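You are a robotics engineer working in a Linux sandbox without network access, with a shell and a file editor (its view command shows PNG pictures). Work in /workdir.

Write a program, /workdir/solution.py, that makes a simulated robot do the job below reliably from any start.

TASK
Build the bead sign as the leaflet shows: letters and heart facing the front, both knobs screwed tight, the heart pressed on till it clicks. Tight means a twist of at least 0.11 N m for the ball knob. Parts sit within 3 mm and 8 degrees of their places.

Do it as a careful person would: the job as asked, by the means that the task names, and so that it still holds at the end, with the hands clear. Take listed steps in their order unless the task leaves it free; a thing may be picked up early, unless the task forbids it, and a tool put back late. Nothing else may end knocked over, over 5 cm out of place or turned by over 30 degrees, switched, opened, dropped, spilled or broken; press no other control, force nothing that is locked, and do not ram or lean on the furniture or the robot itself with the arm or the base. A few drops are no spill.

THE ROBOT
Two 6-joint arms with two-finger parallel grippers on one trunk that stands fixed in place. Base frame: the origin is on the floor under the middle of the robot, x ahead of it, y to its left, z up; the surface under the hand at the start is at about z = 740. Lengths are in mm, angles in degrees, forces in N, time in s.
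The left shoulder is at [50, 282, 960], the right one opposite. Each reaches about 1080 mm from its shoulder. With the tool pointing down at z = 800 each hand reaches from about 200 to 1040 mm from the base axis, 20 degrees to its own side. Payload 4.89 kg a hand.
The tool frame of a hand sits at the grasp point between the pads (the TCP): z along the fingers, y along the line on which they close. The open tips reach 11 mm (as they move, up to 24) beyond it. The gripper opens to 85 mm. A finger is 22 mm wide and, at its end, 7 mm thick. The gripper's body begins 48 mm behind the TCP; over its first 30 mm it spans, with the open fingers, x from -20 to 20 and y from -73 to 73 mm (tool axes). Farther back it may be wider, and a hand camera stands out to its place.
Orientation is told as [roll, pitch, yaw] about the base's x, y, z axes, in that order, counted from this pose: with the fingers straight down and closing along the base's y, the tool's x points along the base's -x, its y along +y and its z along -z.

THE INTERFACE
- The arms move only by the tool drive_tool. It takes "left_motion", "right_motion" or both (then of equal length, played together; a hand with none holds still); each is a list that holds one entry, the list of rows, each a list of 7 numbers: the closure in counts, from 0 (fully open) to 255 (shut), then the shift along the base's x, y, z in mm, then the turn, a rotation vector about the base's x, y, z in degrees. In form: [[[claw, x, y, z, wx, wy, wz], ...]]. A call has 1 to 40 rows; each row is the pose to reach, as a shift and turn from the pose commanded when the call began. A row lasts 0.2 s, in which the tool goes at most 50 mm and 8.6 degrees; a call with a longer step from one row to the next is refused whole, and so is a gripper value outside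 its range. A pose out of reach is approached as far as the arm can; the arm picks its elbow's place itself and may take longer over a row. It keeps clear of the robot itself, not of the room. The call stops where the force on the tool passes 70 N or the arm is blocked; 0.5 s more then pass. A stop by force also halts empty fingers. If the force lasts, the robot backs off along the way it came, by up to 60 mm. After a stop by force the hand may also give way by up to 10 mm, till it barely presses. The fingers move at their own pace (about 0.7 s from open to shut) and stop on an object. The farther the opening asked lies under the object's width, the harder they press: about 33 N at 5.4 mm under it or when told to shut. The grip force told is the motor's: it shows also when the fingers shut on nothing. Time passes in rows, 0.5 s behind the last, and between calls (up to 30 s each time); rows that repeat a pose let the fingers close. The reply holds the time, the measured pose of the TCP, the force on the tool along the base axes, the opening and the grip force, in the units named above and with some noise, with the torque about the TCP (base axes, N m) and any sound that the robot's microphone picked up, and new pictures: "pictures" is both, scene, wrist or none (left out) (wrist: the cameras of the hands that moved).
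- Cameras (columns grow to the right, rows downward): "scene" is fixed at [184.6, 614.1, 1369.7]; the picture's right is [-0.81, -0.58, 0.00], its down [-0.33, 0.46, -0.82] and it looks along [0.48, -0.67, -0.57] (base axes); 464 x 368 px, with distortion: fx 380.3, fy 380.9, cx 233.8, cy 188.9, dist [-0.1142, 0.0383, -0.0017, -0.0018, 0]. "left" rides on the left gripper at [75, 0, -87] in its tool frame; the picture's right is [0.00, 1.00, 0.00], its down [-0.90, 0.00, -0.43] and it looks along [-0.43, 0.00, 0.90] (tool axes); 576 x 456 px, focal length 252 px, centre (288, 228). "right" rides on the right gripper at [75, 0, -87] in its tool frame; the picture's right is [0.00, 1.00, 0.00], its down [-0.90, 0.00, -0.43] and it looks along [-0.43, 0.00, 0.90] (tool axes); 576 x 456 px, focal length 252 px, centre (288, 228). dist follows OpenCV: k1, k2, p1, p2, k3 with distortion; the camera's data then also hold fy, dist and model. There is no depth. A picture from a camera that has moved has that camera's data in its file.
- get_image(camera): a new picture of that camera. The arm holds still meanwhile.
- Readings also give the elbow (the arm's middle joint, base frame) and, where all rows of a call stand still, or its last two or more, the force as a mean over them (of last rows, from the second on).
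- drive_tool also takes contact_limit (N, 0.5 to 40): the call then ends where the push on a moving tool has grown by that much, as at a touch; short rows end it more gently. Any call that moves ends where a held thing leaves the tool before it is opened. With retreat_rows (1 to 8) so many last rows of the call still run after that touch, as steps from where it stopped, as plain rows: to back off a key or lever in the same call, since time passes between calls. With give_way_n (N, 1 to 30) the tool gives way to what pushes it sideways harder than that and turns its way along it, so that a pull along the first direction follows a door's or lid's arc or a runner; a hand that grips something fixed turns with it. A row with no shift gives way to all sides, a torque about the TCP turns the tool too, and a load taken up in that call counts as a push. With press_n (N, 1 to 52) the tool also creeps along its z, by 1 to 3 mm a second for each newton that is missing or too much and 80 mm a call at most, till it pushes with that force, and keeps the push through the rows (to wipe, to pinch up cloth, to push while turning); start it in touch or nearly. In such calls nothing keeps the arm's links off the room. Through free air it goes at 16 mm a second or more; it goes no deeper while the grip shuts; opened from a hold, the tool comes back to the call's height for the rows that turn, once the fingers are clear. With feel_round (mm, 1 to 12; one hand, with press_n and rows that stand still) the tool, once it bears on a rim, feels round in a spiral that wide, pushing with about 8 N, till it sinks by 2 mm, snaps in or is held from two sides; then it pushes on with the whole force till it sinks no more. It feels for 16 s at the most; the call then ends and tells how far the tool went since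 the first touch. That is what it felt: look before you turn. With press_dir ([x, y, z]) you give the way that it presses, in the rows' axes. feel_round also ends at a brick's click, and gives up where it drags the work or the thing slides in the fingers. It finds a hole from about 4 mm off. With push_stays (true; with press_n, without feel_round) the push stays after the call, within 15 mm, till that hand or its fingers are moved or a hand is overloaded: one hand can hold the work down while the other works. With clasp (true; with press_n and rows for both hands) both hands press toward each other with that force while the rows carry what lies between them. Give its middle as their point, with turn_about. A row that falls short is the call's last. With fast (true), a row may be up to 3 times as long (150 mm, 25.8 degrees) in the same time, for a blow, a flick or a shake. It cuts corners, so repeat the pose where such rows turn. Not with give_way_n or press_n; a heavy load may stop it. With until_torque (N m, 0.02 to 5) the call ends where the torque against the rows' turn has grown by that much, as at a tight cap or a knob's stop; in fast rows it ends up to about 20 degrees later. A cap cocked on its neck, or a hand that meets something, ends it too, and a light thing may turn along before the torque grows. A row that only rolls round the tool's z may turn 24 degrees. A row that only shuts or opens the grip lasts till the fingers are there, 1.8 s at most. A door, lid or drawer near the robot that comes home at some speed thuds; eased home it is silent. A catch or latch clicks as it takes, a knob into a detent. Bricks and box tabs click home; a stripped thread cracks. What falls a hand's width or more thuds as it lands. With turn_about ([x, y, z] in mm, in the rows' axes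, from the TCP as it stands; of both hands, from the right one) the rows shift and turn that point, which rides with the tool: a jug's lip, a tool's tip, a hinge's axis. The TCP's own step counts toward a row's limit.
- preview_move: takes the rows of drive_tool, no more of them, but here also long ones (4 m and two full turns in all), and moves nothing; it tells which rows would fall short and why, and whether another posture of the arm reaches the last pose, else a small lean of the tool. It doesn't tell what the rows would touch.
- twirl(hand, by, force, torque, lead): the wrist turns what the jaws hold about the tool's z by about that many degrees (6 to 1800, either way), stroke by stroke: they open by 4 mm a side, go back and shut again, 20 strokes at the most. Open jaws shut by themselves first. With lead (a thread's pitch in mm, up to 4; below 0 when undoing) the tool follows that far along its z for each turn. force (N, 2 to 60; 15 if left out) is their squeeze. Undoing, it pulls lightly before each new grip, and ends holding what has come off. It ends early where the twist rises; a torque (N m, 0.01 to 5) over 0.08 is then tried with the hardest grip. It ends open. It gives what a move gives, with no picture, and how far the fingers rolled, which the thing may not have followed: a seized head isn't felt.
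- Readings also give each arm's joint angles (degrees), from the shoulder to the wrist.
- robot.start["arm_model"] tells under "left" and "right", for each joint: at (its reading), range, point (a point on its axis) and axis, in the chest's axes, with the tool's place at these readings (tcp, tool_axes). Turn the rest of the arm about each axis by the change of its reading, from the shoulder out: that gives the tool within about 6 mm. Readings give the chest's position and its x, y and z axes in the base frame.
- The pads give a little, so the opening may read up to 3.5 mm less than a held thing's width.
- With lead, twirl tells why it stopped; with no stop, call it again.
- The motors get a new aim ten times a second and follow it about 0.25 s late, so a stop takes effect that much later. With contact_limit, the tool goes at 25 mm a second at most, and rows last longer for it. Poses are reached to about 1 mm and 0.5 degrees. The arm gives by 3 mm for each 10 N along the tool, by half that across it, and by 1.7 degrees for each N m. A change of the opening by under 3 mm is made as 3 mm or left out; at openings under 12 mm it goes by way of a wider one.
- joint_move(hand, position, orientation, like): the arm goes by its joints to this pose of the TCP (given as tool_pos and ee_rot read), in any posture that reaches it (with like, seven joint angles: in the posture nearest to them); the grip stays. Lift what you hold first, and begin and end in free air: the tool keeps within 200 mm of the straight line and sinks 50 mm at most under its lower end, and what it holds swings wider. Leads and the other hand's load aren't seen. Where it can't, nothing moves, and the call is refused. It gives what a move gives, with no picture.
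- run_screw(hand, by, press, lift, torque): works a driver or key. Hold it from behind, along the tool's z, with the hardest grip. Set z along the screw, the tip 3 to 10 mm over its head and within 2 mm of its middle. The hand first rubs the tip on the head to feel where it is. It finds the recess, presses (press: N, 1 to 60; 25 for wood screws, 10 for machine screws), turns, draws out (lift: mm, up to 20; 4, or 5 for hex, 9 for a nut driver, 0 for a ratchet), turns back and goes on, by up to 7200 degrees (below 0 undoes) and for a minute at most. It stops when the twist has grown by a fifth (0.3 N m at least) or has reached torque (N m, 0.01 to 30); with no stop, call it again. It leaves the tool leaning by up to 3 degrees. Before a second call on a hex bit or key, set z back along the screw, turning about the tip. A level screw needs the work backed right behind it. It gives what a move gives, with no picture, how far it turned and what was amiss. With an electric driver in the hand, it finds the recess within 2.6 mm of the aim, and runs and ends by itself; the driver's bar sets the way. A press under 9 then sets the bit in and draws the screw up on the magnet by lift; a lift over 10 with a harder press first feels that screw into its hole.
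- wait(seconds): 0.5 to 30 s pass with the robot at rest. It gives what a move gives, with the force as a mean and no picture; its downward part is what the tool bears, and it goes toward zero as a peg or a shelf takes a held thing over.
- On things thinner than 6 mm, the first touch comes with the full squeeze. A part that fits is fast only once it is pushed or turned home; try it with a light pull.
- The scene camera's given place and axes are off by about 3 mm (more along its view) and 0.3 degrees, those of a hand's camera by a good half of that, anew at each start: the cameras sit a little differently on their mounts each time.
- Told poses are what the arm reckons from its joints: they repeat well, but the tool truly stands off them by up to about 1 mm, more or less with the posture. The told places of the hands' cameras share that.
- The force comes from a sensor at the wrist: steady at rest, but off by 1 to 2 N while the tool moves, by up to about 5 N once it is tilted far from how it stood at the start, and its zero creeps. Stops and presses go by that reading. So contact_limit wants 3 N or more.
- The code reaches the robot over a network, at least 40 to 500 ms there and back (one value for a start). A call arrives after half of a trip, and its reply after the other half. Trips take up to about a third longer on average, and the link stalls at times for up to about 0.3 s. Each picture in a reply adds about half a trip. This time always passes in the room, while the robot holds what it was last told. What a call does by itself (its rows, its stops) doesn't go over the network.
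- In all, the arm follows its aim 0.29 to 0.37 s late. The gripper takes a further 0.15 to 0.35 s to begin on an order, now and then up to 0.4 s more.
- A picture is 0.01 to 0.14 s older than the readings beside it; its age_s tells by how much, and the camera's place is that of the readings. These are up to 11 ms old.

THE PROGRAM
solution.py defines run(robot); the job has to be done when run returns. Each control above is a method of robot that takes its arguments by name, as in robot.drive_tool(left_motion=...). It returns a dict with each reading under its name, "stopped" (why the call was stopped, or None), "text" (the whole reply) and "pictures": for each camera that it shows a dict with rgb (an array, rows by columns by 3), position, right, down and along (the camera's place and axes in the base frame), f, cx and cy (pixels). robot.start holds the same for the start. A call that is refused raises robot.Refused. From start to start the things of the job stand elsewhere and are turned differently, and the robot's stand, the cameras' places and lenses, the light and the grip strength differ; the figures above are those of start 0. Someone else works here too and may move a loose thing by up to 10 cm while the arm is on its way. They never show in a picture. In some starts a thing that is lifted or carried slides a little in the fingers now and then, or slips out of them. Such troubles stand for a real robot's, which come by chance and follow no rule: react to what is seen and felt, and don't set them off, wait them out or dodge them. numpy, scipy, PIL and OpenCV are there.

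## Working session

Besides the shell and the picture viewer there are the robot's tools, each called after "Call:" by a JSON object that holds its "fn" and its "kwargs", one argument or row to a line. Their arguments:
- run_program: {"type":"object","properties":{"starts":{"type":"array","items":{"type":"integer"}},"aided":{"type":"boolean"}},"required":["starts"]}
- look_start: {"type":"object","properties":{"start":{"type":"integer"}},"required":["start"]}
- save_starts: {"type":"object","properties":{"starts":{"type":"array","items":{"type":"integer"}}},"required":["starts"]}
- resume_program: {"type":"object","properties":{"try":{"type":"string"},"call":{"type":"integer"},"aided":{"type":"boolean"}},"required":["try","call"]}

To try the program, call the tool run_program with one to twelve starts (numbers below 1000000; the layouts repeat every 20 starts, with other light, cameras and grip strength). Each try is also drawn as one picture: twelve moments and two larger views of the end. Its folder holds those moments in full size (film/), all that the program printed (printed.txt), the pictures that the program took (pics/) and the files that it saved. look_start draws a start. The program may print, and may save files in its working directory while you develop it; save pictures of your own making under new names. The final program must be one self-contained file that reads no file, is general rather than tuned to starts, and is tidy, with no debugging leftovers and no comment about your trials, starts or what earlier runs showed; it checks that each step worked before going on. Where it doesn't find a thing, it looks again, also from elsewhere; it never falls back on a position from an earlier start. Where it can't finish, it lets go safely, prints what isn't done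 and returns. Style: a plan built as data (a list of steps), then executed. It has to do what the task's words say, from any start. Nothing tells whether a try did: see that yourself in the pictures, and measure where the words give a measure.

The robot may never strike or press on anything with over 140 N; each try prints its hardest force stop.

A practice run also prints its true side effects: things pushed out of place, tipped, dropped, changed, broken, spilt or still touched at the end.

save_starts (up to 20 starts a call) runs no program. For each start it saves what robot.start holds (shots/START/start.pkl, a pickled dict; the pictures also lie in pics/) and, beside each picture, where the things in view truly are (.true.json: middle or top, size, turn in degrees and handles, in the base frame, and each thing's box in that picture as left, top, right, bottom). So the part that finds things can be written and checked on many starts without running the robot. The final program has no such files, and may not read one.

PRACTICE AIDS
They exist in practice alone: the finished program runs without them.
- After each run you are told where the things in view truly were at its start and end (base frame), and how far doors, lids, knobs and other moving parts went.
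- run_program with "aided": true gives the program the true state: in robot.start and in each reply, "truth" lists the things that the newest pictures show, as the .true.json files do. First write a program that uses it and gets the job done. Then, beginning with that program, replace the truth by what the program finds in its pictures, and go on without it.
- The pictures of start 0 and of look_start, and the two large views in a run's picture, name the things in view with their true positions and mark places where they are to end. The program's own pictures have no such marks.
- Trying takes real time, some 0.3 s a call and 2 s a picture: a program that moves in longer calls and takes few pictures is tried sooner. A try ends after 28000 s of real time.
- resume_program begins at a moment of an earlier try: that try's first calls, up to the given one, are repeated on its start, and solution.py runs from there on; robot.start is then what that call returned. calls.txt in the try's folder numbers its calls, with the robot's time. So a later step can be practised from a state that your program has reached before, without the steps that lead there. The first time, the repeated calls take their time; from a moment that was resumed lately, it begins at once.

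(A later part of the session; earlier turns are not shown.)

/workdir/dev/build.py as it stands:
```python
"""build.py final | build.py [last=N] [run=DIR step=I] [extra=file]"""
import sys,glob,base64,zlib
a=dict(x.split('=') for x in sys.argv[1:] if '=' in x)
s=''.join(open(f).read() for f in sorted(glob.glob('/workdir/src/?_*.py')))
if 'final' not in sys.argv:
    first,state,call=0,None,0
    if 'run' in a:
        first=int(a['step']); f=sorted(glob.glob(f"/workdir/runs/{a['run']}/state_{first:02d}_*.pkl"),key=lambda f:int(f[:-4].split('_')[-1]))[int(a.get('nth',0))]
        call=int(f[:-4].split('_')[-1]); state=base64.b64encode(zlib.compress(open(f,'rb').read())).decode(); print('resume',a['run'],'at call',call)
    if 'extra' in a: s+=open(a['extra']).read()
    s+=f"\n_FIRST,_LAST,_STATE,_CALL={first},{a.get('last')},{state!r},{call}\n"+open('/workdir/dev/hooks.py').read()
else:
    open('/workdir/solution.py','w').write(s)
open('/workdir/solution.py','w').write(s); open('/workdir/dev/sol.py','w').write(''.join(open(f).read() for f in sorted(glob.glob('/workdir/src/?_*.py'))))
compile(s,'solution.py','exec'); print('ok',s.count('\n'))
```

Call:
{"fn": "run_program", "kwargs": {
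  "starts": [128,161]
}}

```text
start 128: the program ran to its end; ended at 1322 s after 472 calls; force stops 0; side effects: none; picture: runs/041_start128/film.png
truly, at the start (base frame, mm): sign base middle [779.0, -13.0, 814.0], turned 90.0 degrees; red sign bead middle [621.0, -285.0, 751.0], turned -73.0 degrees; beige sign bead middle [579.0, -384.0, 751.0], turned -6.0 degrees; beige sign bead middle [775.0, -280.0, 751.0], turned 50.0 degrees; red sign bead middle [691.0, -377.0, 751.0], turned -70.0 degrees; pink sign bead middle [687.0, -439.0, 751.0], turned -87.0 degrees; white sign bead middle [592.0, -212.0, 751.0], turned -91.0 degrees; white sign bead middle [719.0, -293.0, 751.0], turned -99.0 degrees; pink sign bead middle [632.0, -357.0, 751.0], turned 130.0 degrees; red letter block middle [583.0, -149.0, 761.0], turned -55.0 degrees; white letter block middle [539.0, 139.0, 761.0], turned -83.0 degrees; pink letter block middle [648.0, 239.0, 761.0], turned -134.0 degrees; grey letter block middle [547.0, 227.0, 761.0], turned -145.0 degrees; top rail middle [653.0, 32.0, 754.0], turned -114.0 degrees; ball knob middle [839.0, -245.0, 754.0], turned -94.0 degrees; ball knob middle [804.0, -420.0, 754.0], turned -107.0 degrees
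truly, at the end (base frame, mm): sign base middle [778.0, -14.0, 814.0], turned 90.0 degrees; red sign bead middle [778.0, -112.0, 789.0], turned 5.0 degrees; beige sign bead middle [779.0, 20.0, 789.0], turned 105.0 degrees; beige sign bead middle [778.0, -46.0, 789.0], turned 159.0 degrees; pink sign bead middle [779.0, 85.0, 854.0], turned 18.0 degrees; white sign bead middle [778.0, -47.0, 853.0], turned -61.0 degrees; white sign bead middle [779.0, 19.0, 853.0], turned -10.0 degrees; pink sign bead middle [778.0, -113.0, 854.0], turned -141.0 degrees; red letter block middle [778.0, -113.0, 821.0], turned 90.0 degrees; white letter block middle [778.0, -46.0, 821.0], turned 90.0 degrees; pink letter block middle [778.0, 20.0, 821.0], turned 89.0 degrees; grey letter block middle [778.0, 85.0, 821.0], turned 90.0 degrees; top rail middle [778.0, -13.0, 879.0], turned -90.0 degrees; ball knob middle [778.0, -113.0, 893.0], turned -33.0 degrees; ball knob middle [779.0, 85.0, 893.0], turned -13.0 degrees; heart topper middle [778.0, -13.0, 907.0], turned 90.0 degrees
Setback: the red bead would not go on
slid beige bead [1.1 5.4]
The sign is built.
calls 472 clock 1321.5 cpu 57 taps 35

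start 161: the program ran to its end; ended at 1407 s after 449 calls; force stops 0; side effects: none; picture: runs/041_start161/film.png
truly, at the start (base frame, mm): sign base middle [688.0, -84.0, 814.0], turned -73.0 degrees; red sign bead middle [565.0, -290.0, 751.0], turned -96.0 degrees; beige sign bead middle [686.0, -415.0, 751.0], turned 43.0 degrees; beige sign bead middle [708.0, -306.0, 751.0], turned -86.0 degrees; red sign bead middle [635.0, -401.0, 751.0], turned -72.0 degrees; pink sign bead middle [505.0, -331.0, 751.0], turned -100.0 degrees; white sign bead middle [618.0, -320.0, 751.0], turned -127.0 degrees; white sign bead middle [753.0, -379.0, 751.0], turned -69.0 degrees; pink sign bead middle [557.0, -360.0, 751.0], turned -94.0 degrees; red letter block middle [708.0, 124.0, 761.0], turned -168.0 degrees; white letter block middle [506.0, 103.0, 761.0], turned 66.0 degrees; pink letter block middle [530.0, 294.0, 761.0], turned -175.0 degrees; grey letter block middle [620.0, 177.0, 761.0], turned 172.0 degrees; top rail middle [522.0, -128.0, 754.0], turned 70.0 degrees; ball knob middle [787.0, -281.0, 754.0], turned -79.0 degrees; ball knob middle [850.0, -359.0, 754.0], turned -113.0 degrees
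truly, at the end (base frame, mm): sign base middle [687.0, -84.0, 814.0], turned -73.0 degrees; red sign bead middle [658.0, 10.0, 789.0], turned 1.0 degrees; red sign bead middle [717.0, -178.0, 789.0], turned -83.0 degrees; pink sign bead middle [716.0, -178.0, 854.0], turned -113.0 degrees; white sign bead middle [678.0, -53.0, 853.0], turned -19.0 degrees; white sign bead middle [697.0, -115.0, 854.0], turned -142.0 degrees; red letter block middle [658.0, 11.0, 821.0], turned -72.0 degrees; white letter block middle [678.0, -52.0, 821.0], turned -73.0 degrees; pink letter block middle [698.0, -115.0, 821.0], turned -73.0 degrees; grey letter block middle [717.0, -179.0, 821.0], turned -72.0 degrees; top rail middle [688.0, -84.0, 879.0], turned 107.0 degrees; ball knob middle [658.0, 11.0, 893.0], turned 6.0 degrees; ball knob middle [717.0, -178.0, 893.0], turned -179.0 degrees; heart topper middle [688.0, -84.0, 907.0], turned 107.0 degrees; red silk rose middle [511.0, 485.0, 760.0], turned 145.0 degrees; pink silk rose middle [511.0, 565.0, 760.0], turned 51.0 degrees
Setback: the right arm fell short
The sign is built.
calls 449 clock 1407.2 cpu 59 taps 27
```

```bash
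cd /workdir; F='s/ \{.contact_limit.: ([0-9]+)\}/ L\1/; s/stopped in (row [0-9]+).*/STOP \1/; s/drive //; s/Tz[-0-9.]+ //'; grep -B9 -A6 SETBACK runs/041_start161/log.txt | sed -E "$F" | cut -c1-220; echo; grep -E "fit\[sight|line_up|TAP|!!|==|mount" runs/041_start128/log.txt | grep -B22 -A10 SETBACK | cut -c1-150
```

```text
   #404 t1301 r n2 {'pictures': 'wrist'} p[ 716.8 -177.9  949.6] r[  0.1   0.  -38.9] F[1.  0.4 0.2] w46.4 
   view 70
  look  /1
   fit[is_on] knob v70 ag 0.93 d[0.19, -0.22, -0.99] w[0.01, -0.02, 1.36] -> [ 717.3 -178.   891. ] r[  0.    0.  -71.3]
== step 19 press_on (Seat(kind='heart', x=0, z=139.0, tip=153.0, yaw=90),) call 404 t1301
  choose heart [736.3 206.8 748. ] r[180.   81.5 -25.9] cost 8.1 right pick [729.  210.3 765.4] r[  0.   40.  154.1] direct True
   #405 t1304 r n3  p[ 716.8 -178.   949.6] r[  0.1   0.  -38.9] F[1.  0.3 0.1] w68.4 
   #407 t1310 r n21  p[702.5  67.6 949.4] r[-0.1 24.1 78.1] F[-0.6 -1.1  0.1] w68.4 
   #408 t1312 r n18  p[701.5  85.2 949.2] r[-0.2 25.7 87. ] F[ 0.  -0.9  0.4] w68.4 right hand out of reach, approached as far as the arm can: row 2 (row 2: joint 3 at its end (1 is at the shoulder); short by 8.0 mm and 
!! SETBACK the right arm fell short
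   #409 t1314 r n3  p[681.8  69.6 979.7] r[-0.1 25.8 87. ] F[-0.2  0.   0.4] w68.4 
   #410 t1316 r n3  p[681.9  69.6 979.7] r[-0.1 25.8 87. ] F[-0.3 -0.2  0.3] w85.2 
   #411 t1317 r n2 {'pictures': 'wrist'} p[681.9  69.7 979.7] r[-0.1 25.8 87. ] F[-0.1 -0.1  0.3] w85.2 
   view 71
  look heart /1
   #413 t1324 r n19  p[ 686.9  -83.6 1060.1] r[0.2 9.9 0. ] F[0.4 0.4 0.9] w85.2 

   mount [0.25, 1.95, -5.0] [-0.05, -0.0, 0.2]
== step 2 calibrate ('right',) call 33 t75
   mount [1.48, -0.33, 0.85] [0.03, 0.18, -0.34]
== step 3 read_base () call 54 t120
== step 4 thread (Seat(kind='red bead', x=-99.0, z=38.0, tip=147.0, yaw=0.0),) call 54 t120
   fit[sight_load] red bead v20 ag 0.94 d[-0.43, 0.08, 0.01] w[0.01, 0.31, 0.01] -> [ 779.5 -112.3  922.9] r[-0.1  0.2 90.4]
   fit[sight_base] base v20 ag 0.87 d[0.16, 0.13, 0.1] w[-0.02, 0.04, -0.15] -> [778.8 -13.  739.8] r[ 0.   0.  90.3]
  line_up [ 779.4 -111.9  788.9] r[ 0.   0.  90.3] held [-0.4  0.1 16. ] r[ 180.    -0.3 -180. ]
   TAP red bead [ 779.5 -111.8] sunk 1.5 swerve [0.3 0.5]
   TAP red bead [ 779.8 -110.9] sunk 8.8 swerve [-0.1 -0.4]
   TAP red bead [ 779.3 -110.3] sunk 1.4 swerve [-0.2 -0.4]
   TAP red bead [ 780.5 -111.5] sunk 1.2 swerve [-0.8  0.1]
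   TAP red bead [ 778.3 -111.3] sunk 4.6 swerve [0.1 0.4]
   TAP red bead [ 778.6 -111.7] sunk 1.8 swerve [0.8 0.7]
   TAP red bead [ 778.6 -110.3] sunk 2.0 swerve [ 0.6 -0.3]
   TAP red bead [ 779.9 -112.7] sunk 0.8 swerve [-0.2  0.2]
   TAP red bead [ 779.6 -110. ] sunk 2.0 swerve [0.2 0.1]
   TAP red bead [ 779.9 -109.9] sunk 1.3 swerve [-0.5 -0.1]
   TAP red bead [ 778.5 -110.5] sunk 1.9 swerve [ 0.7 -0.4]
   TAP red bead [ 778.7 -109.2] sunk 0.7 swerve [ 0.  -0.4]
   TAP red bead [ 778.  -110.9] sunk 1.8 swerve [ 0.7 -0.1]
   TAP red bead [ 780.  -110.8] sunk 1.6 swerve [-0.5  0.2]
!! SETBACK the red bead would not go on
== step 4 thread (Seat(kind='red bead', x=-99.0, z=38.0, tip=147.0, yaw=0.0),) call 114 t225
   fit[sight_load] red bead v22 ag 0.97 d[-0.1, -0.03, -0.0] w[-0.0, 0.35, 0.0] -> [ 779.4 -112.   923. ] r[-0.2  0.3 90.3]
   fit[sight_base] base v22 ag 0.86 d[-0.03, 0.07, -0.1] w[0.01, 0.03, -0.04] -> [778.7 -13.  739.9] r[ 0.   0.  90.2]
  line_up [ 779.2 -111.9  788.9] r[ 0.   0.  90.2] held [-0.5  0.1 16. ] r[ 180.    -0.7 -180. ]
   TAP red bead [ 779.1 -111.8] sunk 14.0 swerve [-0.1 -0.3]
== step 5 thread (Seat(kind='beige bead', x=-33.0, z=38.0, tip=139.0, yaw=0.0),) call 124 t248
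   fit[sight_load] beige bead v25 ag 1.00 d[-0.68, 0.08, -0.15] w[0.04, 0.11, 0.0] -> [778.9 -45.5 923.1] r[-0.   0.2 90.2]
   fit[sight_base] base v25 ag 0.91 d[-0.05, -0.09, -0.04] w[0.03, 0.05, 0.07] -> [778.8 -13.  740. ] r[ 0.   0.  90.3]
  line_up [779.1 -45.9 789. ] r[ 0.   0.  90.3] held [-0.7  0.1 15.9] r[ 180.    -0.1 -180. ]
   TAP beige bead [779.1 -45.4] sunk 13.2 swerve [-0.2  1. ]
```

```bash
cd /workdir && python3 dev/build.py final && wc solution.py && ls runs | tail -5
```

```text
ok 1733
 1733 10036 82773 solution.py
040_start126
040_start127
040_start128
041_start128
041_start161
```

```bash
cd /workdir && cp solution.py dev/bak/final_042.py && rm -rf dev/bak/src_042 && cp -r src dev/bak/src_042 && grep -n "open(\|pickle\|imwrite\|truth" solution.py | head
```

```text
(no output)
```

Call:
{"fn": "run_program", "kwargs": {
  "starts": [142,149,153,157,159,160]
}}

```text
start 142: the program ran to its end; ended at 1338 s after 474 calls; force stops 0; side effects: none; picture: runs/042_start142/film.png
truly, at the start (base frame, mm): sign base middle [717.0, -55.0, 814.0], turned 117.0 degrees; red sign bead middle [479.0, -114.0, 751.0], turned -109.0 degrees; beige sign bead middle [638.0, -427.0, 751.0], turned -90.0 degrees; beige sign bead middle [709.0, -257.0, 751.0], turned -97.0 degrees; red sign bead middle [657.0, -288.0, 751.0], turned -56.0 degrees; pink sign bead middle [484.0, -266.0, 751.0], turned -90.0 degrees; white sign bead middle [572.0, -184.0, 751.0], turned -114.0 degrees; white sign bead middle [660.0, -342.0, 751.0], turned -101.0 degrees; pink sign bead middle [521.0, -193.0, 751.0], turned -114.0 degrees; red letter block middle [759.0, 364.0, 761.0], turned -156.0 degrees; white letter block middle [618.0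, 347.0, 761.0], turned 50.0 degrees; pink letter block middle [565.0, 207.0, 761.0], turned -110.0 degrees; grey letter block middle [630.0, 272.0, 761.0], turned 89.0 degrees; top rail middle [559.0, -7.0, 754.0], turned -93.0 degrees; ball knob middle [847.0, -246.0, 754.0], turned -75.0 degrees; ball knob middle [762.0, -328.0, 754.0], turned 126.0 degrees
truly, at the end (base frame, mm): sign base middle [717.0, -55.0, 814.0], turned 118.0 degrees; red sign bead middle [671.0, 34.0, 789.0], turned -156.0 degrees; red sign bead middle [763.0, -142.0, 789.0], turned -123.0 degrees; pink sign bead middle [763.0, -142.0, 854.0], turned -176.0 degrees; red letter block middle [763.0, -142.0, 821.0], turned 118.0 degrees; white letter block middle [733.0, -84.0, 821.0], turned 118.0 degrees; pink letter block middle [702.0, -26.0, 821.0], turned 118.0 degrees; grey letter block middle [672.0, 33.0, 821.0], turned 118.0 degrees; top rail middle [717.0, -55.0, 879.0], turned -62.0 degrees; ball knob middle [763.0, -142.0, 893.0], turned -156.0 degrees; ball knob middle [671.0, 33.0, 893.0], turned 62.0 degrees; heart topper middle [717.0, -55.0, 907.0], turned 118.0 degrees; red silk rose middle [511.0, 535.0, 760.0], turned 145.0 degrees; pink silk rose middle [591.0, 535.0, 760.0], turned -27.0 degrees; pink silk rose middle [511.0, 615.0, 760.0], turned 51.0 degrees
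Setback: the fingers missed the red bead
Setback: the rail slipped out of the fingers
The sign is built.

start 149: the program ran to its end; ended at 1274 s after 443 calls; force stops 0; side effects: none; picture: runs/042_start149/film.png
truly, at the start (base frame, mm): sign base middle [584.0, -22.0, 814.0], turned -86.0 degrees; red sign bead middle [381.0, -138.0, 751.0], turned -79.0 degrees; beige sign bead middle [583.0, -400.0, 751.0], turned -91.0 degrees; beige sign bead middle [737.0, -123.0, 751.0], turned -104.0 degrees; red sign bead middle [528.0, -318.0, 751.0], turned -118.0 degrees; pink sign bead middle [491.0, -414.0, 751.0], turned 11.0 degrees; white sign bead middle [555.0, -224.0, 751.0], turned -26.0 degrees; white sign bead middle [653.0, -313.0, 751.0], turned -10.0 degrees; pink sign bead middle [435.0, -334.0, 751.0], turned -124.0 degrees; red letter block middle [484.0, 242.0, 761.0], turned 159.0 degrees; white letter block middle [705.0, 69.0, 761.0], turned -172.0 degrees; pink letter block middle [411.0, 370.0, 761.0], turned 144.0 degrees; grey letter block middle [681.0, -6.0, 761.0], turned 16.0 degrees; top rail middle [463.0, -85.0, 754.0], turned 94.0 degrees; ball knob middle [749.0, -250.0, 754.0], turned -64.0 degrees; ball knob middle [702.0, -358.0, 754.0], turned -79.0 degrees
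truly, at the end (base frame, mm): sign base middle [584.0, -23.0, 814.0], turned -86.0 degrees; red sign bead middle [578.0, 76.0, 789.0], turned 18.0 degrees; beige sign bead middle [586.0, -55.0, 789.0], turned 14.0 degrees; beige sign bead middle [582.0, 11.0, 789.0], turned -50.0 degrees; white sign bead middle [582.0, 10.0, 854.0], turned 8.0 degrees; white sign bead middle [586.0, -56.0, 854.0], turned 83.0 degrees; pink sign bead middle [578.0, 76.0, 854.0], turned -30.0 degrees; red letter block middle [578.0, 76.0, 821.0], turned -87.0 degrees; white letter block middle [582.0, 10.0, 821.0], turned -87.0 degrees; pink letter block middle [586.0, -56.0, 821.0], turned -87.0 degrees; top rail middle [583.0, -23.0, 879.0], turned 93.0 degrees; ball knob middle [578.0, 76.0, 893.0], turned 9.0 degrees; heart topper middle [583.0, -23.0, 907.0], turned 94.0 degrees; red silk rose middle [411.0, 535.0, 760.0], turned 145.0 degrees; pink silk rose middle [491.0, 535.0, 760.0], turned -27.0 degrees; pink silk rose middle [411.0, 615.0, 760.0], turned 51.0 degrees
The sign is built.

start 153: the program ran to its end; ended at 1496 s after 597 calls; force stops 0; side effects: ls high0 on the floor; picture: runs/042_start153/film.png
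truly, at the start (base frame, mm): sign base middle [635.0, -116.0, 814.0], turned -63.0 degrees; red sign bead middle [515.0, -302.0, 751.0], turned -90.0 degrees; beige sign bead middle [653.0, -464.0, 751.0], turned -117.0 degrees; beige sign bead middle [689.0, -350.0, 751.0], turned -124.0 degrees; red sign bead middle [601.0, -383.0, 751.0], turned -93.0 degrees; pink sign bead middle [589.0, -504.0, 751.0], turned -178.0 degrees; white sign bead middle [624.0, -310.0, 751.0], turned -97.0 degrees; white sign bead middle [571.0, -453.0, 751.0], turned -94.0 degrees; pink sign bead middle [567.0, -336.0, 751.0], turned -75.0 degrees; red letter block middle [459.0, 157.0, 761.0], turned -127.0 degrees; white letter block middle [644.0, 135.0, 761.0], turned 107.0 degrees; pink letter block middle [764.0, 255.0, 761.0], turned -174.0 degrees; grey letter block middle [555.0, 274.0, 761.0], turned -136.0 degrees; top rail middle [451.0, -192.0, 754.0], turned -83.0 degrees; ball knob middle [799.0, -365.0, 754.0], turned 179.0 degrees; ball knob middle [855.0, -362.0, 754.0], turned -107.0 degrees
truly, at the end (base frame, mm): sign base middle [635.0, -116.0, 814.0], turned -63.0 degrees; red sign bead middle [590.0, -28.0, 789.0], turned -154.0 degrees; red sign bead middle [680.0, -205.0, 789.0], turned -99.0 degrees; white sign bead middle [619.0, -87.0, 853.0], turned -99.0 degrees; white sign bead middle [650.0, -145.0, 853.0], turned -97.0 degrees; pink sign bead middle [590.0, -28.0, 853.0], turned -138.0 degrees; red letter block middle [590.0, -28.0, 821.0], turned -63.0 degrees; white letter block middle [620.0, -87.0, 821.0], turned -63.0 degrees; pink letter block middle [650.0, -145.0, 821.0], turned -62.0 degrees; grey letter block middle [680.0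, -205.0, 821.0], turned -63.0 degrees; top rail middle [451.0, -192.0, 754.0], turned -83.0 degrees; ball knob middle [799.0, -365.0, 754.0], turned 179.0 degrees; ball knob middle [855.0, -362.0, 754.0], turned -107.0 degrees; heart topper middle [736.0, 140.0, 750.0], turned 33.0 degrees; red silk rose middle [461.0, 435.0, 760.0], turned 145.0 degrees; pink silk rose middle [541.0, 435.0, 760.0], turned -27.0 degrees
Setback: the E block slipped out of the fingers
Setback: the pink bead slipped out of the fingers
Setback: no pink bead is to be seen
Setback: no pink bead is to be seen
Setback: no pink bead is to be seen
Setback: no pink bead is to be seen
Setback: no pink bead is to be seen
Setback: no pink bead is to be seen
Not done: thread pink bead; thread rail; screw on knob; screw on knob; press on heart; clear hands

start 157: the program ran to its end; ended at 1257 s after 426 calls; force stops 0; side effects: none; picture: runs/042_start157/film.png
truly, at the start (base frame, mm): sign base middle [590.0, -54.0, 814.0], turned -127.0 degrees; red sign bead middle [466.0, -240.0, 751.0], turned -90.0 degrees; beige sign bead middle [525.0, -427.0, 751.0], turned -83.0 degrees; beige sign bead middle [574.0, -262.0, 751.0], turned -81.0 degrees; red sign bead middle [543.0, -320.0, 751.0], turned 3.0 degrees; pink sign bead middle [601.0, -443.0, 751.0], turned -99.0 degrees; white sign bead middle [512.0, -256.0, 751.0], turned -88.0 degrees; white sign bead middle [624.0, -346.0, 751.0], turned -98.0 degrees; pink sign bead middle [470.0, -321.0, 751.0], turned -73.0 degrees; red letter block middle [708.0, 296.0, 761.0], turned 127.0 degrees; white letter block middle [389.0, 66.0, 761.0], turned -168.0 degrees; pink letter block middle [565.0, 317.0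, 761.0], turned 70.0 degrees; grey letter block middle [469.0, 175.0, 761.0], turned 47.0 degrees; top rail middle [389.0, -150.0, 754.0], turned -105.0 degrees; ball knob middle [709.0, -237.0, 754.0], turned -72.0 degrees; ball knob middle [806.0, -296.0, 754.0], turned -108.0 degrees
truly, at the end (base frame, mm): sign base middle [589.0, -54.0, 814.0], turned -127.0 degrees; pink sign bead middle [529.0, -133.0, 854.0], turned -106.0 degrees; white sign bead middle [609.0, -28.0, 853.0], turned -80.0 degrees; white sign bead middle [569.0, -81.0, 853.0], turned -90.0 degrees; pink sign bead middle [649.0, 25.0, 854.0], turned -20.0 degrees; red letter block middle [649.0, 25.0, 821.0], turned -128.0 degrees; white letter block middle [609.0, -27.0, 821.0], turned -127.0 degrees; pink letter block middle [569.0, -80.0, 821.0], turned -127.0 degrees; grey letter block middle [529.0, -133.0, 821.0], turned -127.0 degrees; top rail middle [589.0, -53.0, 879.0], turned -127.0 degrees; ball knob middle [649.0, 25.0, 893.0], turned -10.0 degrees; ball knob middle [529.0, -133.0, 893.0], turned -92.0 degrees; heart topper middle [589.0, -53.0, 907.0], turned 53.0 degrees; red silk rose middle [411.0, 535.0, 760.0], turned 145.0 degrees; pink silk rose middle [491.0, 535.0, 760.0], turned -27.0 degrees; pink silk rose middle [571.0, 535.0, 760.0], turned 20.0 degrees
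The sign is built.

start 159: the program ran to its end; ended at 1364 s after 457 calls; force stops 0; side effects: none; picture: runs/042_start159/film.png
truly, at the start (base frame, mm): sign base middle [766.0, -42.0, 814.0], turned -90.0 degrees; red sign bead middle [639.0, -152.0, 751.0], turned -127.0 degrees; beige sign bead middle [547.0, -263.0, 751.0], turned -82.0 degrees; beige sign bead middle [859.0, -140.0, 751.0], turned -65.0 degrees; red sign bead middle [754.0, -256.0, 751.0], turned -71.0 degrees; pink sign bead middle [589.0, -421.0, 751.0], turned -126.0 degrees; white sign bead middle [610.0, -228.0, 751.0], turned 148.0 degrees; white sign bead middle [811.0, -314.0, 751.0], turned -60.0 degrees; pink sign bead middle [686.0, -307.0, 751.0], turned -48.0 degrees; red letter block middle [773.0, 345.0, 761.0], turned 158.0 degrees; white letter block middle [765.0, 197.0, 761.0], turned -138.0 degrees; pink letter block middle [595.0, 116.0, 761.0], turned 98.0 degrees; grey letter block middle [631.0, 270.0, 761.0], turned -101.0 degrees; top rail middle [566.0, -68.0, 754.0], turned 80.0 degrees; ball knob middle [852.0, -250.0, 754.0], turned -84.0 degrees; ball knob middle [942.0, -262.0, 754.0], turned -87.0 degrees
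truly, at the end (base frame, mm): sign base middle [766.0, -42.0, 814.0], turned -90.0 degrees; red sign bead middle [766.0, 57.0, 789.0], turned 140.0 degrees; beige sign bead middle [766.0, -75.0, 789.0], turned -58.0 degrees; beige sign bead middle [766.0, -10.0, 789.0], turned -16.0 degrees; red sign bead middle [766.0, -141.0, 789.0], turned -37.0 degrees; pink sign bead middle [766.0, -142.0, 854.0], turned -21.0 degrees; white sign bead middle [766.0, -9.0, 854.0], turned 178.0 degrees; white sign bead middle [766.0, -76.0, 853.0], turned 30.0 degrees; pink sign bead middle [766.0, 56.0, 854.0], turned 41.0 degrees; red letter block middle [766.0, 57.0, 821.0], turned -90.0 degrees; white letter block middle [766.0, -9.0, 821.0], turned -90.0 degrees; pink letter block middle [766.0, -75.0, 821.0], turned -90.0 degrees; grey letter block middle [766.0, -141.0, 821.0], turned -90.0 degrees; top rail middle [765.0, -42.0, 879.0], turned 90.0 degrees; ball knob middle [766.0, 57.0, 893.0], turned -58.0 degrees; ball knob middle [765.0, -141.0, 893.0], turned -75.0 degrees
The sign is built.

start 160: the program ran to its end; ended at 1458 s after 534 calls; force stops 0; side effects: none; picture: runs/042_start160/film.png
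truly, at the start (base frame, mm): sign base middle [659.0, -60.0, 814.0], turned -90.0 degrees; red sign bead middle [572.0, -257.0, 751.0], turned -72.0 degrees; beige sign bead middle [644.0, -390.0, 751.0], turned -125.0 degrees; beige sign bead middle [766.0, -271.0, 751.0], turned -108.0 degrees; red sign bead middle [568.0, -182.0, 751.0], turned -107.0 degrees; pink sign bead middle [488.0, -371.0, 751.0], turned -81.0 degrees; white sign bead middle [645.0, -248.0, 751.0], turned -95.0 degrees; white sign bead middle [683.0, -332.0, 751.0], turned -73.0 degrees; pink sign bead middle [575.0, -316.0, 751.0], turned -127.0 degrees; red letter block middle [512.0, 55.0, 761.0], turned 169.0 degrees; white letter block middle [782.0, -72.0, 761.0], turned 121.0 degrees; pink letter block middle [528.0, 236.0, 761.0], turned 140.0 degrees; grey letter block middle [831.0, 256.0, 761.0], turned -133.0 degrees; top rail middle [517.0, -175.0, 754.0], turned 88.0 degrees; ball knob middle [771.0, -192.0, 754.0], turned -107.0 degrees; ball knob middle [803.0, -330.0, 754.0], turned -159.0 degrees
truly, at the end (base frame, mm): sign base middle [659.0, -61.0, 814.0], turned -90.0 degrees; red sign bead middle [659.0, -160.0, 789.0], turned 19.0 degrees; beige sign bead middle [659.0, -94.0, 789.0], turned -41.0 degrees; beige sign bead middle [659.0, -29.0, 789.0], turned -20.0 degrees; red sign bead middle [659.0, 38.0, 789.0], turned 7.0 degrees; pink sign bead middle [659.0, -160.0, 854.0], turned 24.0 degrees; white sign bead middle [659.0, -29.0, 853.0], turned -99.0 degrees; white sign bead middle [659.0, -95.0, 853.0], turned 17.0 degrees; pink sign bead middle [660.0, 38.0, 854.0], turned -38.0 degrees; red letter block middle [659.0, 38.0, 821.0], turned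 -90.0 degrees; white letter block middle [660.0, -28.0, 821.0], turned -90.0 degrees; pink letter block middle [659.0, -94.0, 821.0], turned -90.0 degrees; grey letter block middle [659.0, -160.0, 821.0], turned -90.0 degrees; top rail middle [659.0, -61.0, 879.0], turned 90.0 degrees; ball knob middle [659.0, 38.0, 893.0], turned 50.0 degrees; ball knob middle [659.0, -160.0, 893.0], turned -54.0 degrees
Setback: the fingers met something on their way to the rail
Setback: the knob slipped out of the fingers
Setback: the heart slipped out of the fingers
Setback: the heart slipped out of the fingers
Setback: the heart slipped out of the fingers
The sign is built.
```

```bash
cd /workdir && ls runs/042_start153 && ls runs/042_start153/pics | tail -50 && cat runs/042_start153/printed.txt && tail -n +380 runs/042_start153/calls.txt | head -70
```

```text
calls.txt
film
film.png
pics
printed.txt
solution.py
602_right.json
602_right.png
604_right.json
604_right.png
607_right.json
607_right.png
610_left.json
610_left.png
612_left.json
612_left.png
613_left.json
613_left.png
616_left.json
616_left.png
619_right.json
619_right.png
621_right.json
621_right.png
623_right.json
623_right.png
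625_right.json
625_right.png
628_left.json
628_left.png
630_left.json
630_left.png
634_right.json
634_right.png
636_right.json
636_right.png
638_right.json
638_right.png
640_right.json
640_right.png
643_left.json
643_left.png
645_left.json
645_left.png
648_right.json
648_right.png
650_right.json
650_right.png
652_right.json
652_right.png
654_right.json
654_right.png
657_left.json
657_left.png
659_left.json
659_left.png
Setback: the E block slipped out of the fingers
Setback: the pink bead slipped out of the fingers
Setback: no pink bead is to be seen
Setback: no pink bead is to be seen
Setback: no pink bead is to be seen
Setback: no pink bead is to be seen
Setback: no pink bead is to be seen
Setback: no pink bead is to be seen
Not done: thread pink bead; thread rail; screw on knob; screw on knob; press on heart; clear hands
380 927.2 s drive_tool
381 930.2 s drive_tool
382 931.6 s drive_tool
383 934.8 s drive_tool
384 936.2 s drive_tool
385 940.9 s drive_tool
386 944.5 s drive_tool
387 945.9 s drive_tool
388 949.2 s drive_tool
389 950.6 s drive_tool
390 954.0 s drive_tool
391 955.4 s drive_tool
392 959.2 s drive_tool
393 960.6 s drive_tool
394 965.1 s drive_tool
395 968.7 s drive_tool
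396 970.1 s drive_tool
397 972.9 s drive_tool
398 974.2 s drive_tool
399 978.8 s drive_tool
400 982.1 s drive_tool
401 983.5 s drive_tool
402 986.9 s drive_tool
403 988.3 s drive_tool
404 991.2 s drive_tool
405 992.6 s drive_tool
406 996.4 s drive_tool
407 997.8 s drive_tool
408 1002.1 s drive_tool
409 1005.7 s drive_tool
410 1007.2 s drive_tool
411 1010.3 s drive_tool
412 1011.6 s drive_tool
413 1013.8 s drive_tool
414 1014.8 s preview_move
415 1018.3 s drive_tool
416 1019.8 s drive_tool
417 1025.0 s drive_tool
418 1027.7 s drive_tool
419 1029.1 s drive_tool
420 1032.9 s drive_tool
421 1034.3 s drive_tool
422 1037.3 s drive_tool
423 1038.7 s drive_tool
424 1042.2 s drive_tool
425 1043.5 s drive_tool
426 1048.0 s drive_tool
427 1050.8 s drive_tool
428 1052.1 s drive_tool
429 1055.4 s drive_tool
430 1056.8 s drive_tool
431 1061.6 s drive_tool
432 1065.2 s drive_tool
433 1066.5 s drive_tool
434 1069.8 s drive_tool
435 1071.2 s drive_tool
436 1074.5 s drive_tool
437 1075.9 s drive_tool
438 1079.5 s drive_tool
439 1080.9 s drive_tool
440 1085.6 s drive_tool
441 1089.0 s drive_tool
442 1090.4 s drive_tool
443 1093.3 s drive_tool
444 1094.7 s drive_tool
445 1099.0 s drive_tool
446 1102.5 s drive_tool
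447 1103.9 s drive_tool
448 1107.7 s drive_tool
449 1109.0 s drive_tool
```

View /workdir/runs/042_start153/film.png

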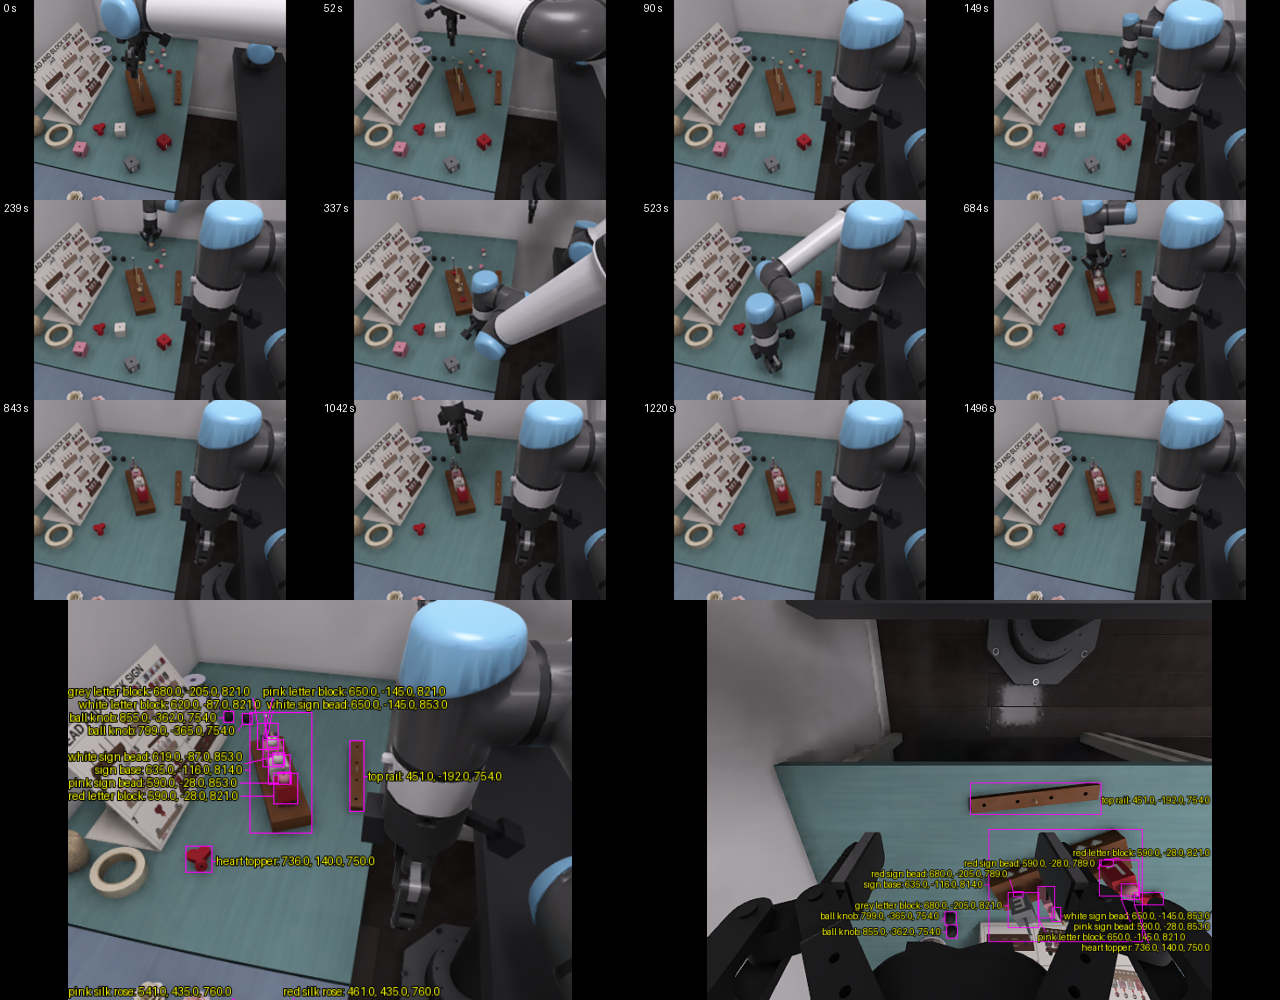

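```bash
cd /workdir && ls runs/042_start153/pics | grep png | tr '\n' ' ' | cut -c1-2500; echo; sed -n 268,330p runs/042_start153/calls.txt | tr '\n' ';'; ls runs/042_start153/film
```

```text
000_left.png 000_right.png 000_scene.png 004_right.png 007_right.png 010_right.png 013_right.png 017_left.png 020_left.png 025_left.png 029_left.png 033_left.png 038_left.png 042_left.png 046_left.png 053_right.png 057_right.png 061_right.png 065_right.png 069_right.png 072_right.png 079_right.png 089_right.png 096_right.png 101_right.png 111_right.png 118_right.png 123_right.png 132_right.png 139_right.png 144_right.png 152_right.png 158_right.png 163_left.png 167_left.png 171_left.png 180_left.png 203_left.png 209_left.png 218_left.png 225_left.png 229_left.png 233_left.png 242_left.png 249_left.png 256_right.png 264_right.png 267_right.png 273_left.png 279_right.png 288_right.png 294_right.png 300_right.png 308_right.png 315_right.png 319_right.png 327_right.png 340_right.png 344_right.png 353_right.png 359_right.png 363_right.png 373_right.png 376_right.png 378_right.png 380_right.png 382_right.png 384_right.png 388_left.png 390_left.png 393_right.png 395_right.png 397_right.png 399_right.png 403_left.png 405_left.png 408_right.png 410_right.png 412_right.png 414_right.png 417_left.png 420_left.png 421_left.png 424_left.png 427_right.png 429_right.png 431_right.png 433_right.png 436_left.png 438_left.png 442_right.png 444_right.png 446_right.png 448_right.png 451_left.png 453_left.png 456_right.png 459_right.png 461_right.png 463_right.png 466_left.png 468_left.png 469_left.png 472_left.png 475_right.png 477_right.png 479_right.png 482_right.png 485_left.png 487_left.png 490_right.png 492_right.png 494_right.png 496_right.png 499_left.png 501_left.png 505_right.png 507_right.png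 509_right.png 511_right.png 514_left.png 516_left.png 517_left.png 520_left.png 523_right.png 525_right.png 528_right.png 530_right.png 533_left.png 535_left.png 538_right.png 540_right.png 542_right.png 544_right.png 547_left.png 549_left.png 553_right.png 555_right.png 557_right.png 559_right.png 562_left.png 564_left.png 565_left.png 568_left.png 571_right.png 573_right.png 575_right.png 577_right.png 581_left.png 583_left.png 586_right.png 588_right.png 590_right.png 592_right.png 595_left.png 597_left.png 600_right.png 602_right.png 604_right.png 607_right.png 610_left.png 612_left.png 613_left.png 616_left.png 619_right.png 621_right.png 623_right.png 625_right.png 628_left.png 630_left.png 634_right.png 636_right.png 638_right.png 640_right.png 643_left.png 645_left.png 648_right.png 650_right.png 652_right.png 654_right.png 657_left.png 659_left.png 

268 653.7 s drive_tool;269 654.3 s preview_move;270 658.0 s drive_tool;271 659.4 s drive_tool;272 662.2 s drive_tool;273 666.4 s drive_tool;274 668.4 s drive_tool;275 670.4 s drive_tool;276 671.0 s preview_move;277 676.4 s drive_tool;278 677.7 s drive_tool;279 679.1 s drive_tool;280 681.3 s drive_tool;281 684.0 s drive_tool;282 685.4 s drive_tool;283 686.8 s drive_tool;284 689.5 s drive_tool;285 690.8 s drive_tool;286 692.2 s drive_tool;287 695.6 s drive_tool;288 698.0 s drive_tool;289 699.9 s drive_tool;290 701.7 s drive_tool;291 703.1 s drive_tool;292 706.2 s drive_tool;293 706.9 s preview_move;294 711.0 s drive_tool;295 712.4 s drive_tool;296 714.7 s drive_tool;297 718.6 s drive_tool;298 720.8 s drive_tool;299 722.8 s drive_tool;300 723.4 s preview_move;301 728.6 s drive_tool;302 730.8 s drive_tool;303 732.2 s drive_tool;304 734.1 s drive_tool;305 737.5 s drive_tool;306 739.9 s drive_tool;307 741.9 s drive_tool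;308 743.6 s drive_tool;309 745.0 s drive_tool;310 747.7 s drive_tool;311 748.3 s preview_move;312 752.5 s drive_tool;313 753.9 s drive_tool;314 756.0 s drive_tool;315 760.2 s drive_tool;316 762.4 s drive_tool;317 764.3 s drive_tool;318 764.9 s preview_move;319 770.0 s drive_tool;320 771.7 s drive_tool;321 774.3 s drive_tool;322 775.6 s drive_tool;323 776.5 s preview_move;324 780.5 s drive_tool;325 781.9 s drive_tool;326 785.0 s drive_tool;327 786.4 s drive_tool;328 790.4 s drive_tool;329 791.8 s drive_tool;330 795.0 s drive_tool;00_0s.png
01_52s.png
02_90s.png
03_149s.png
04_239s.png
05_337s.png
06_523s.png
07_684s.png
08_843s.png
09_1042s.png
10_1220s.png
11_1496s.png
```

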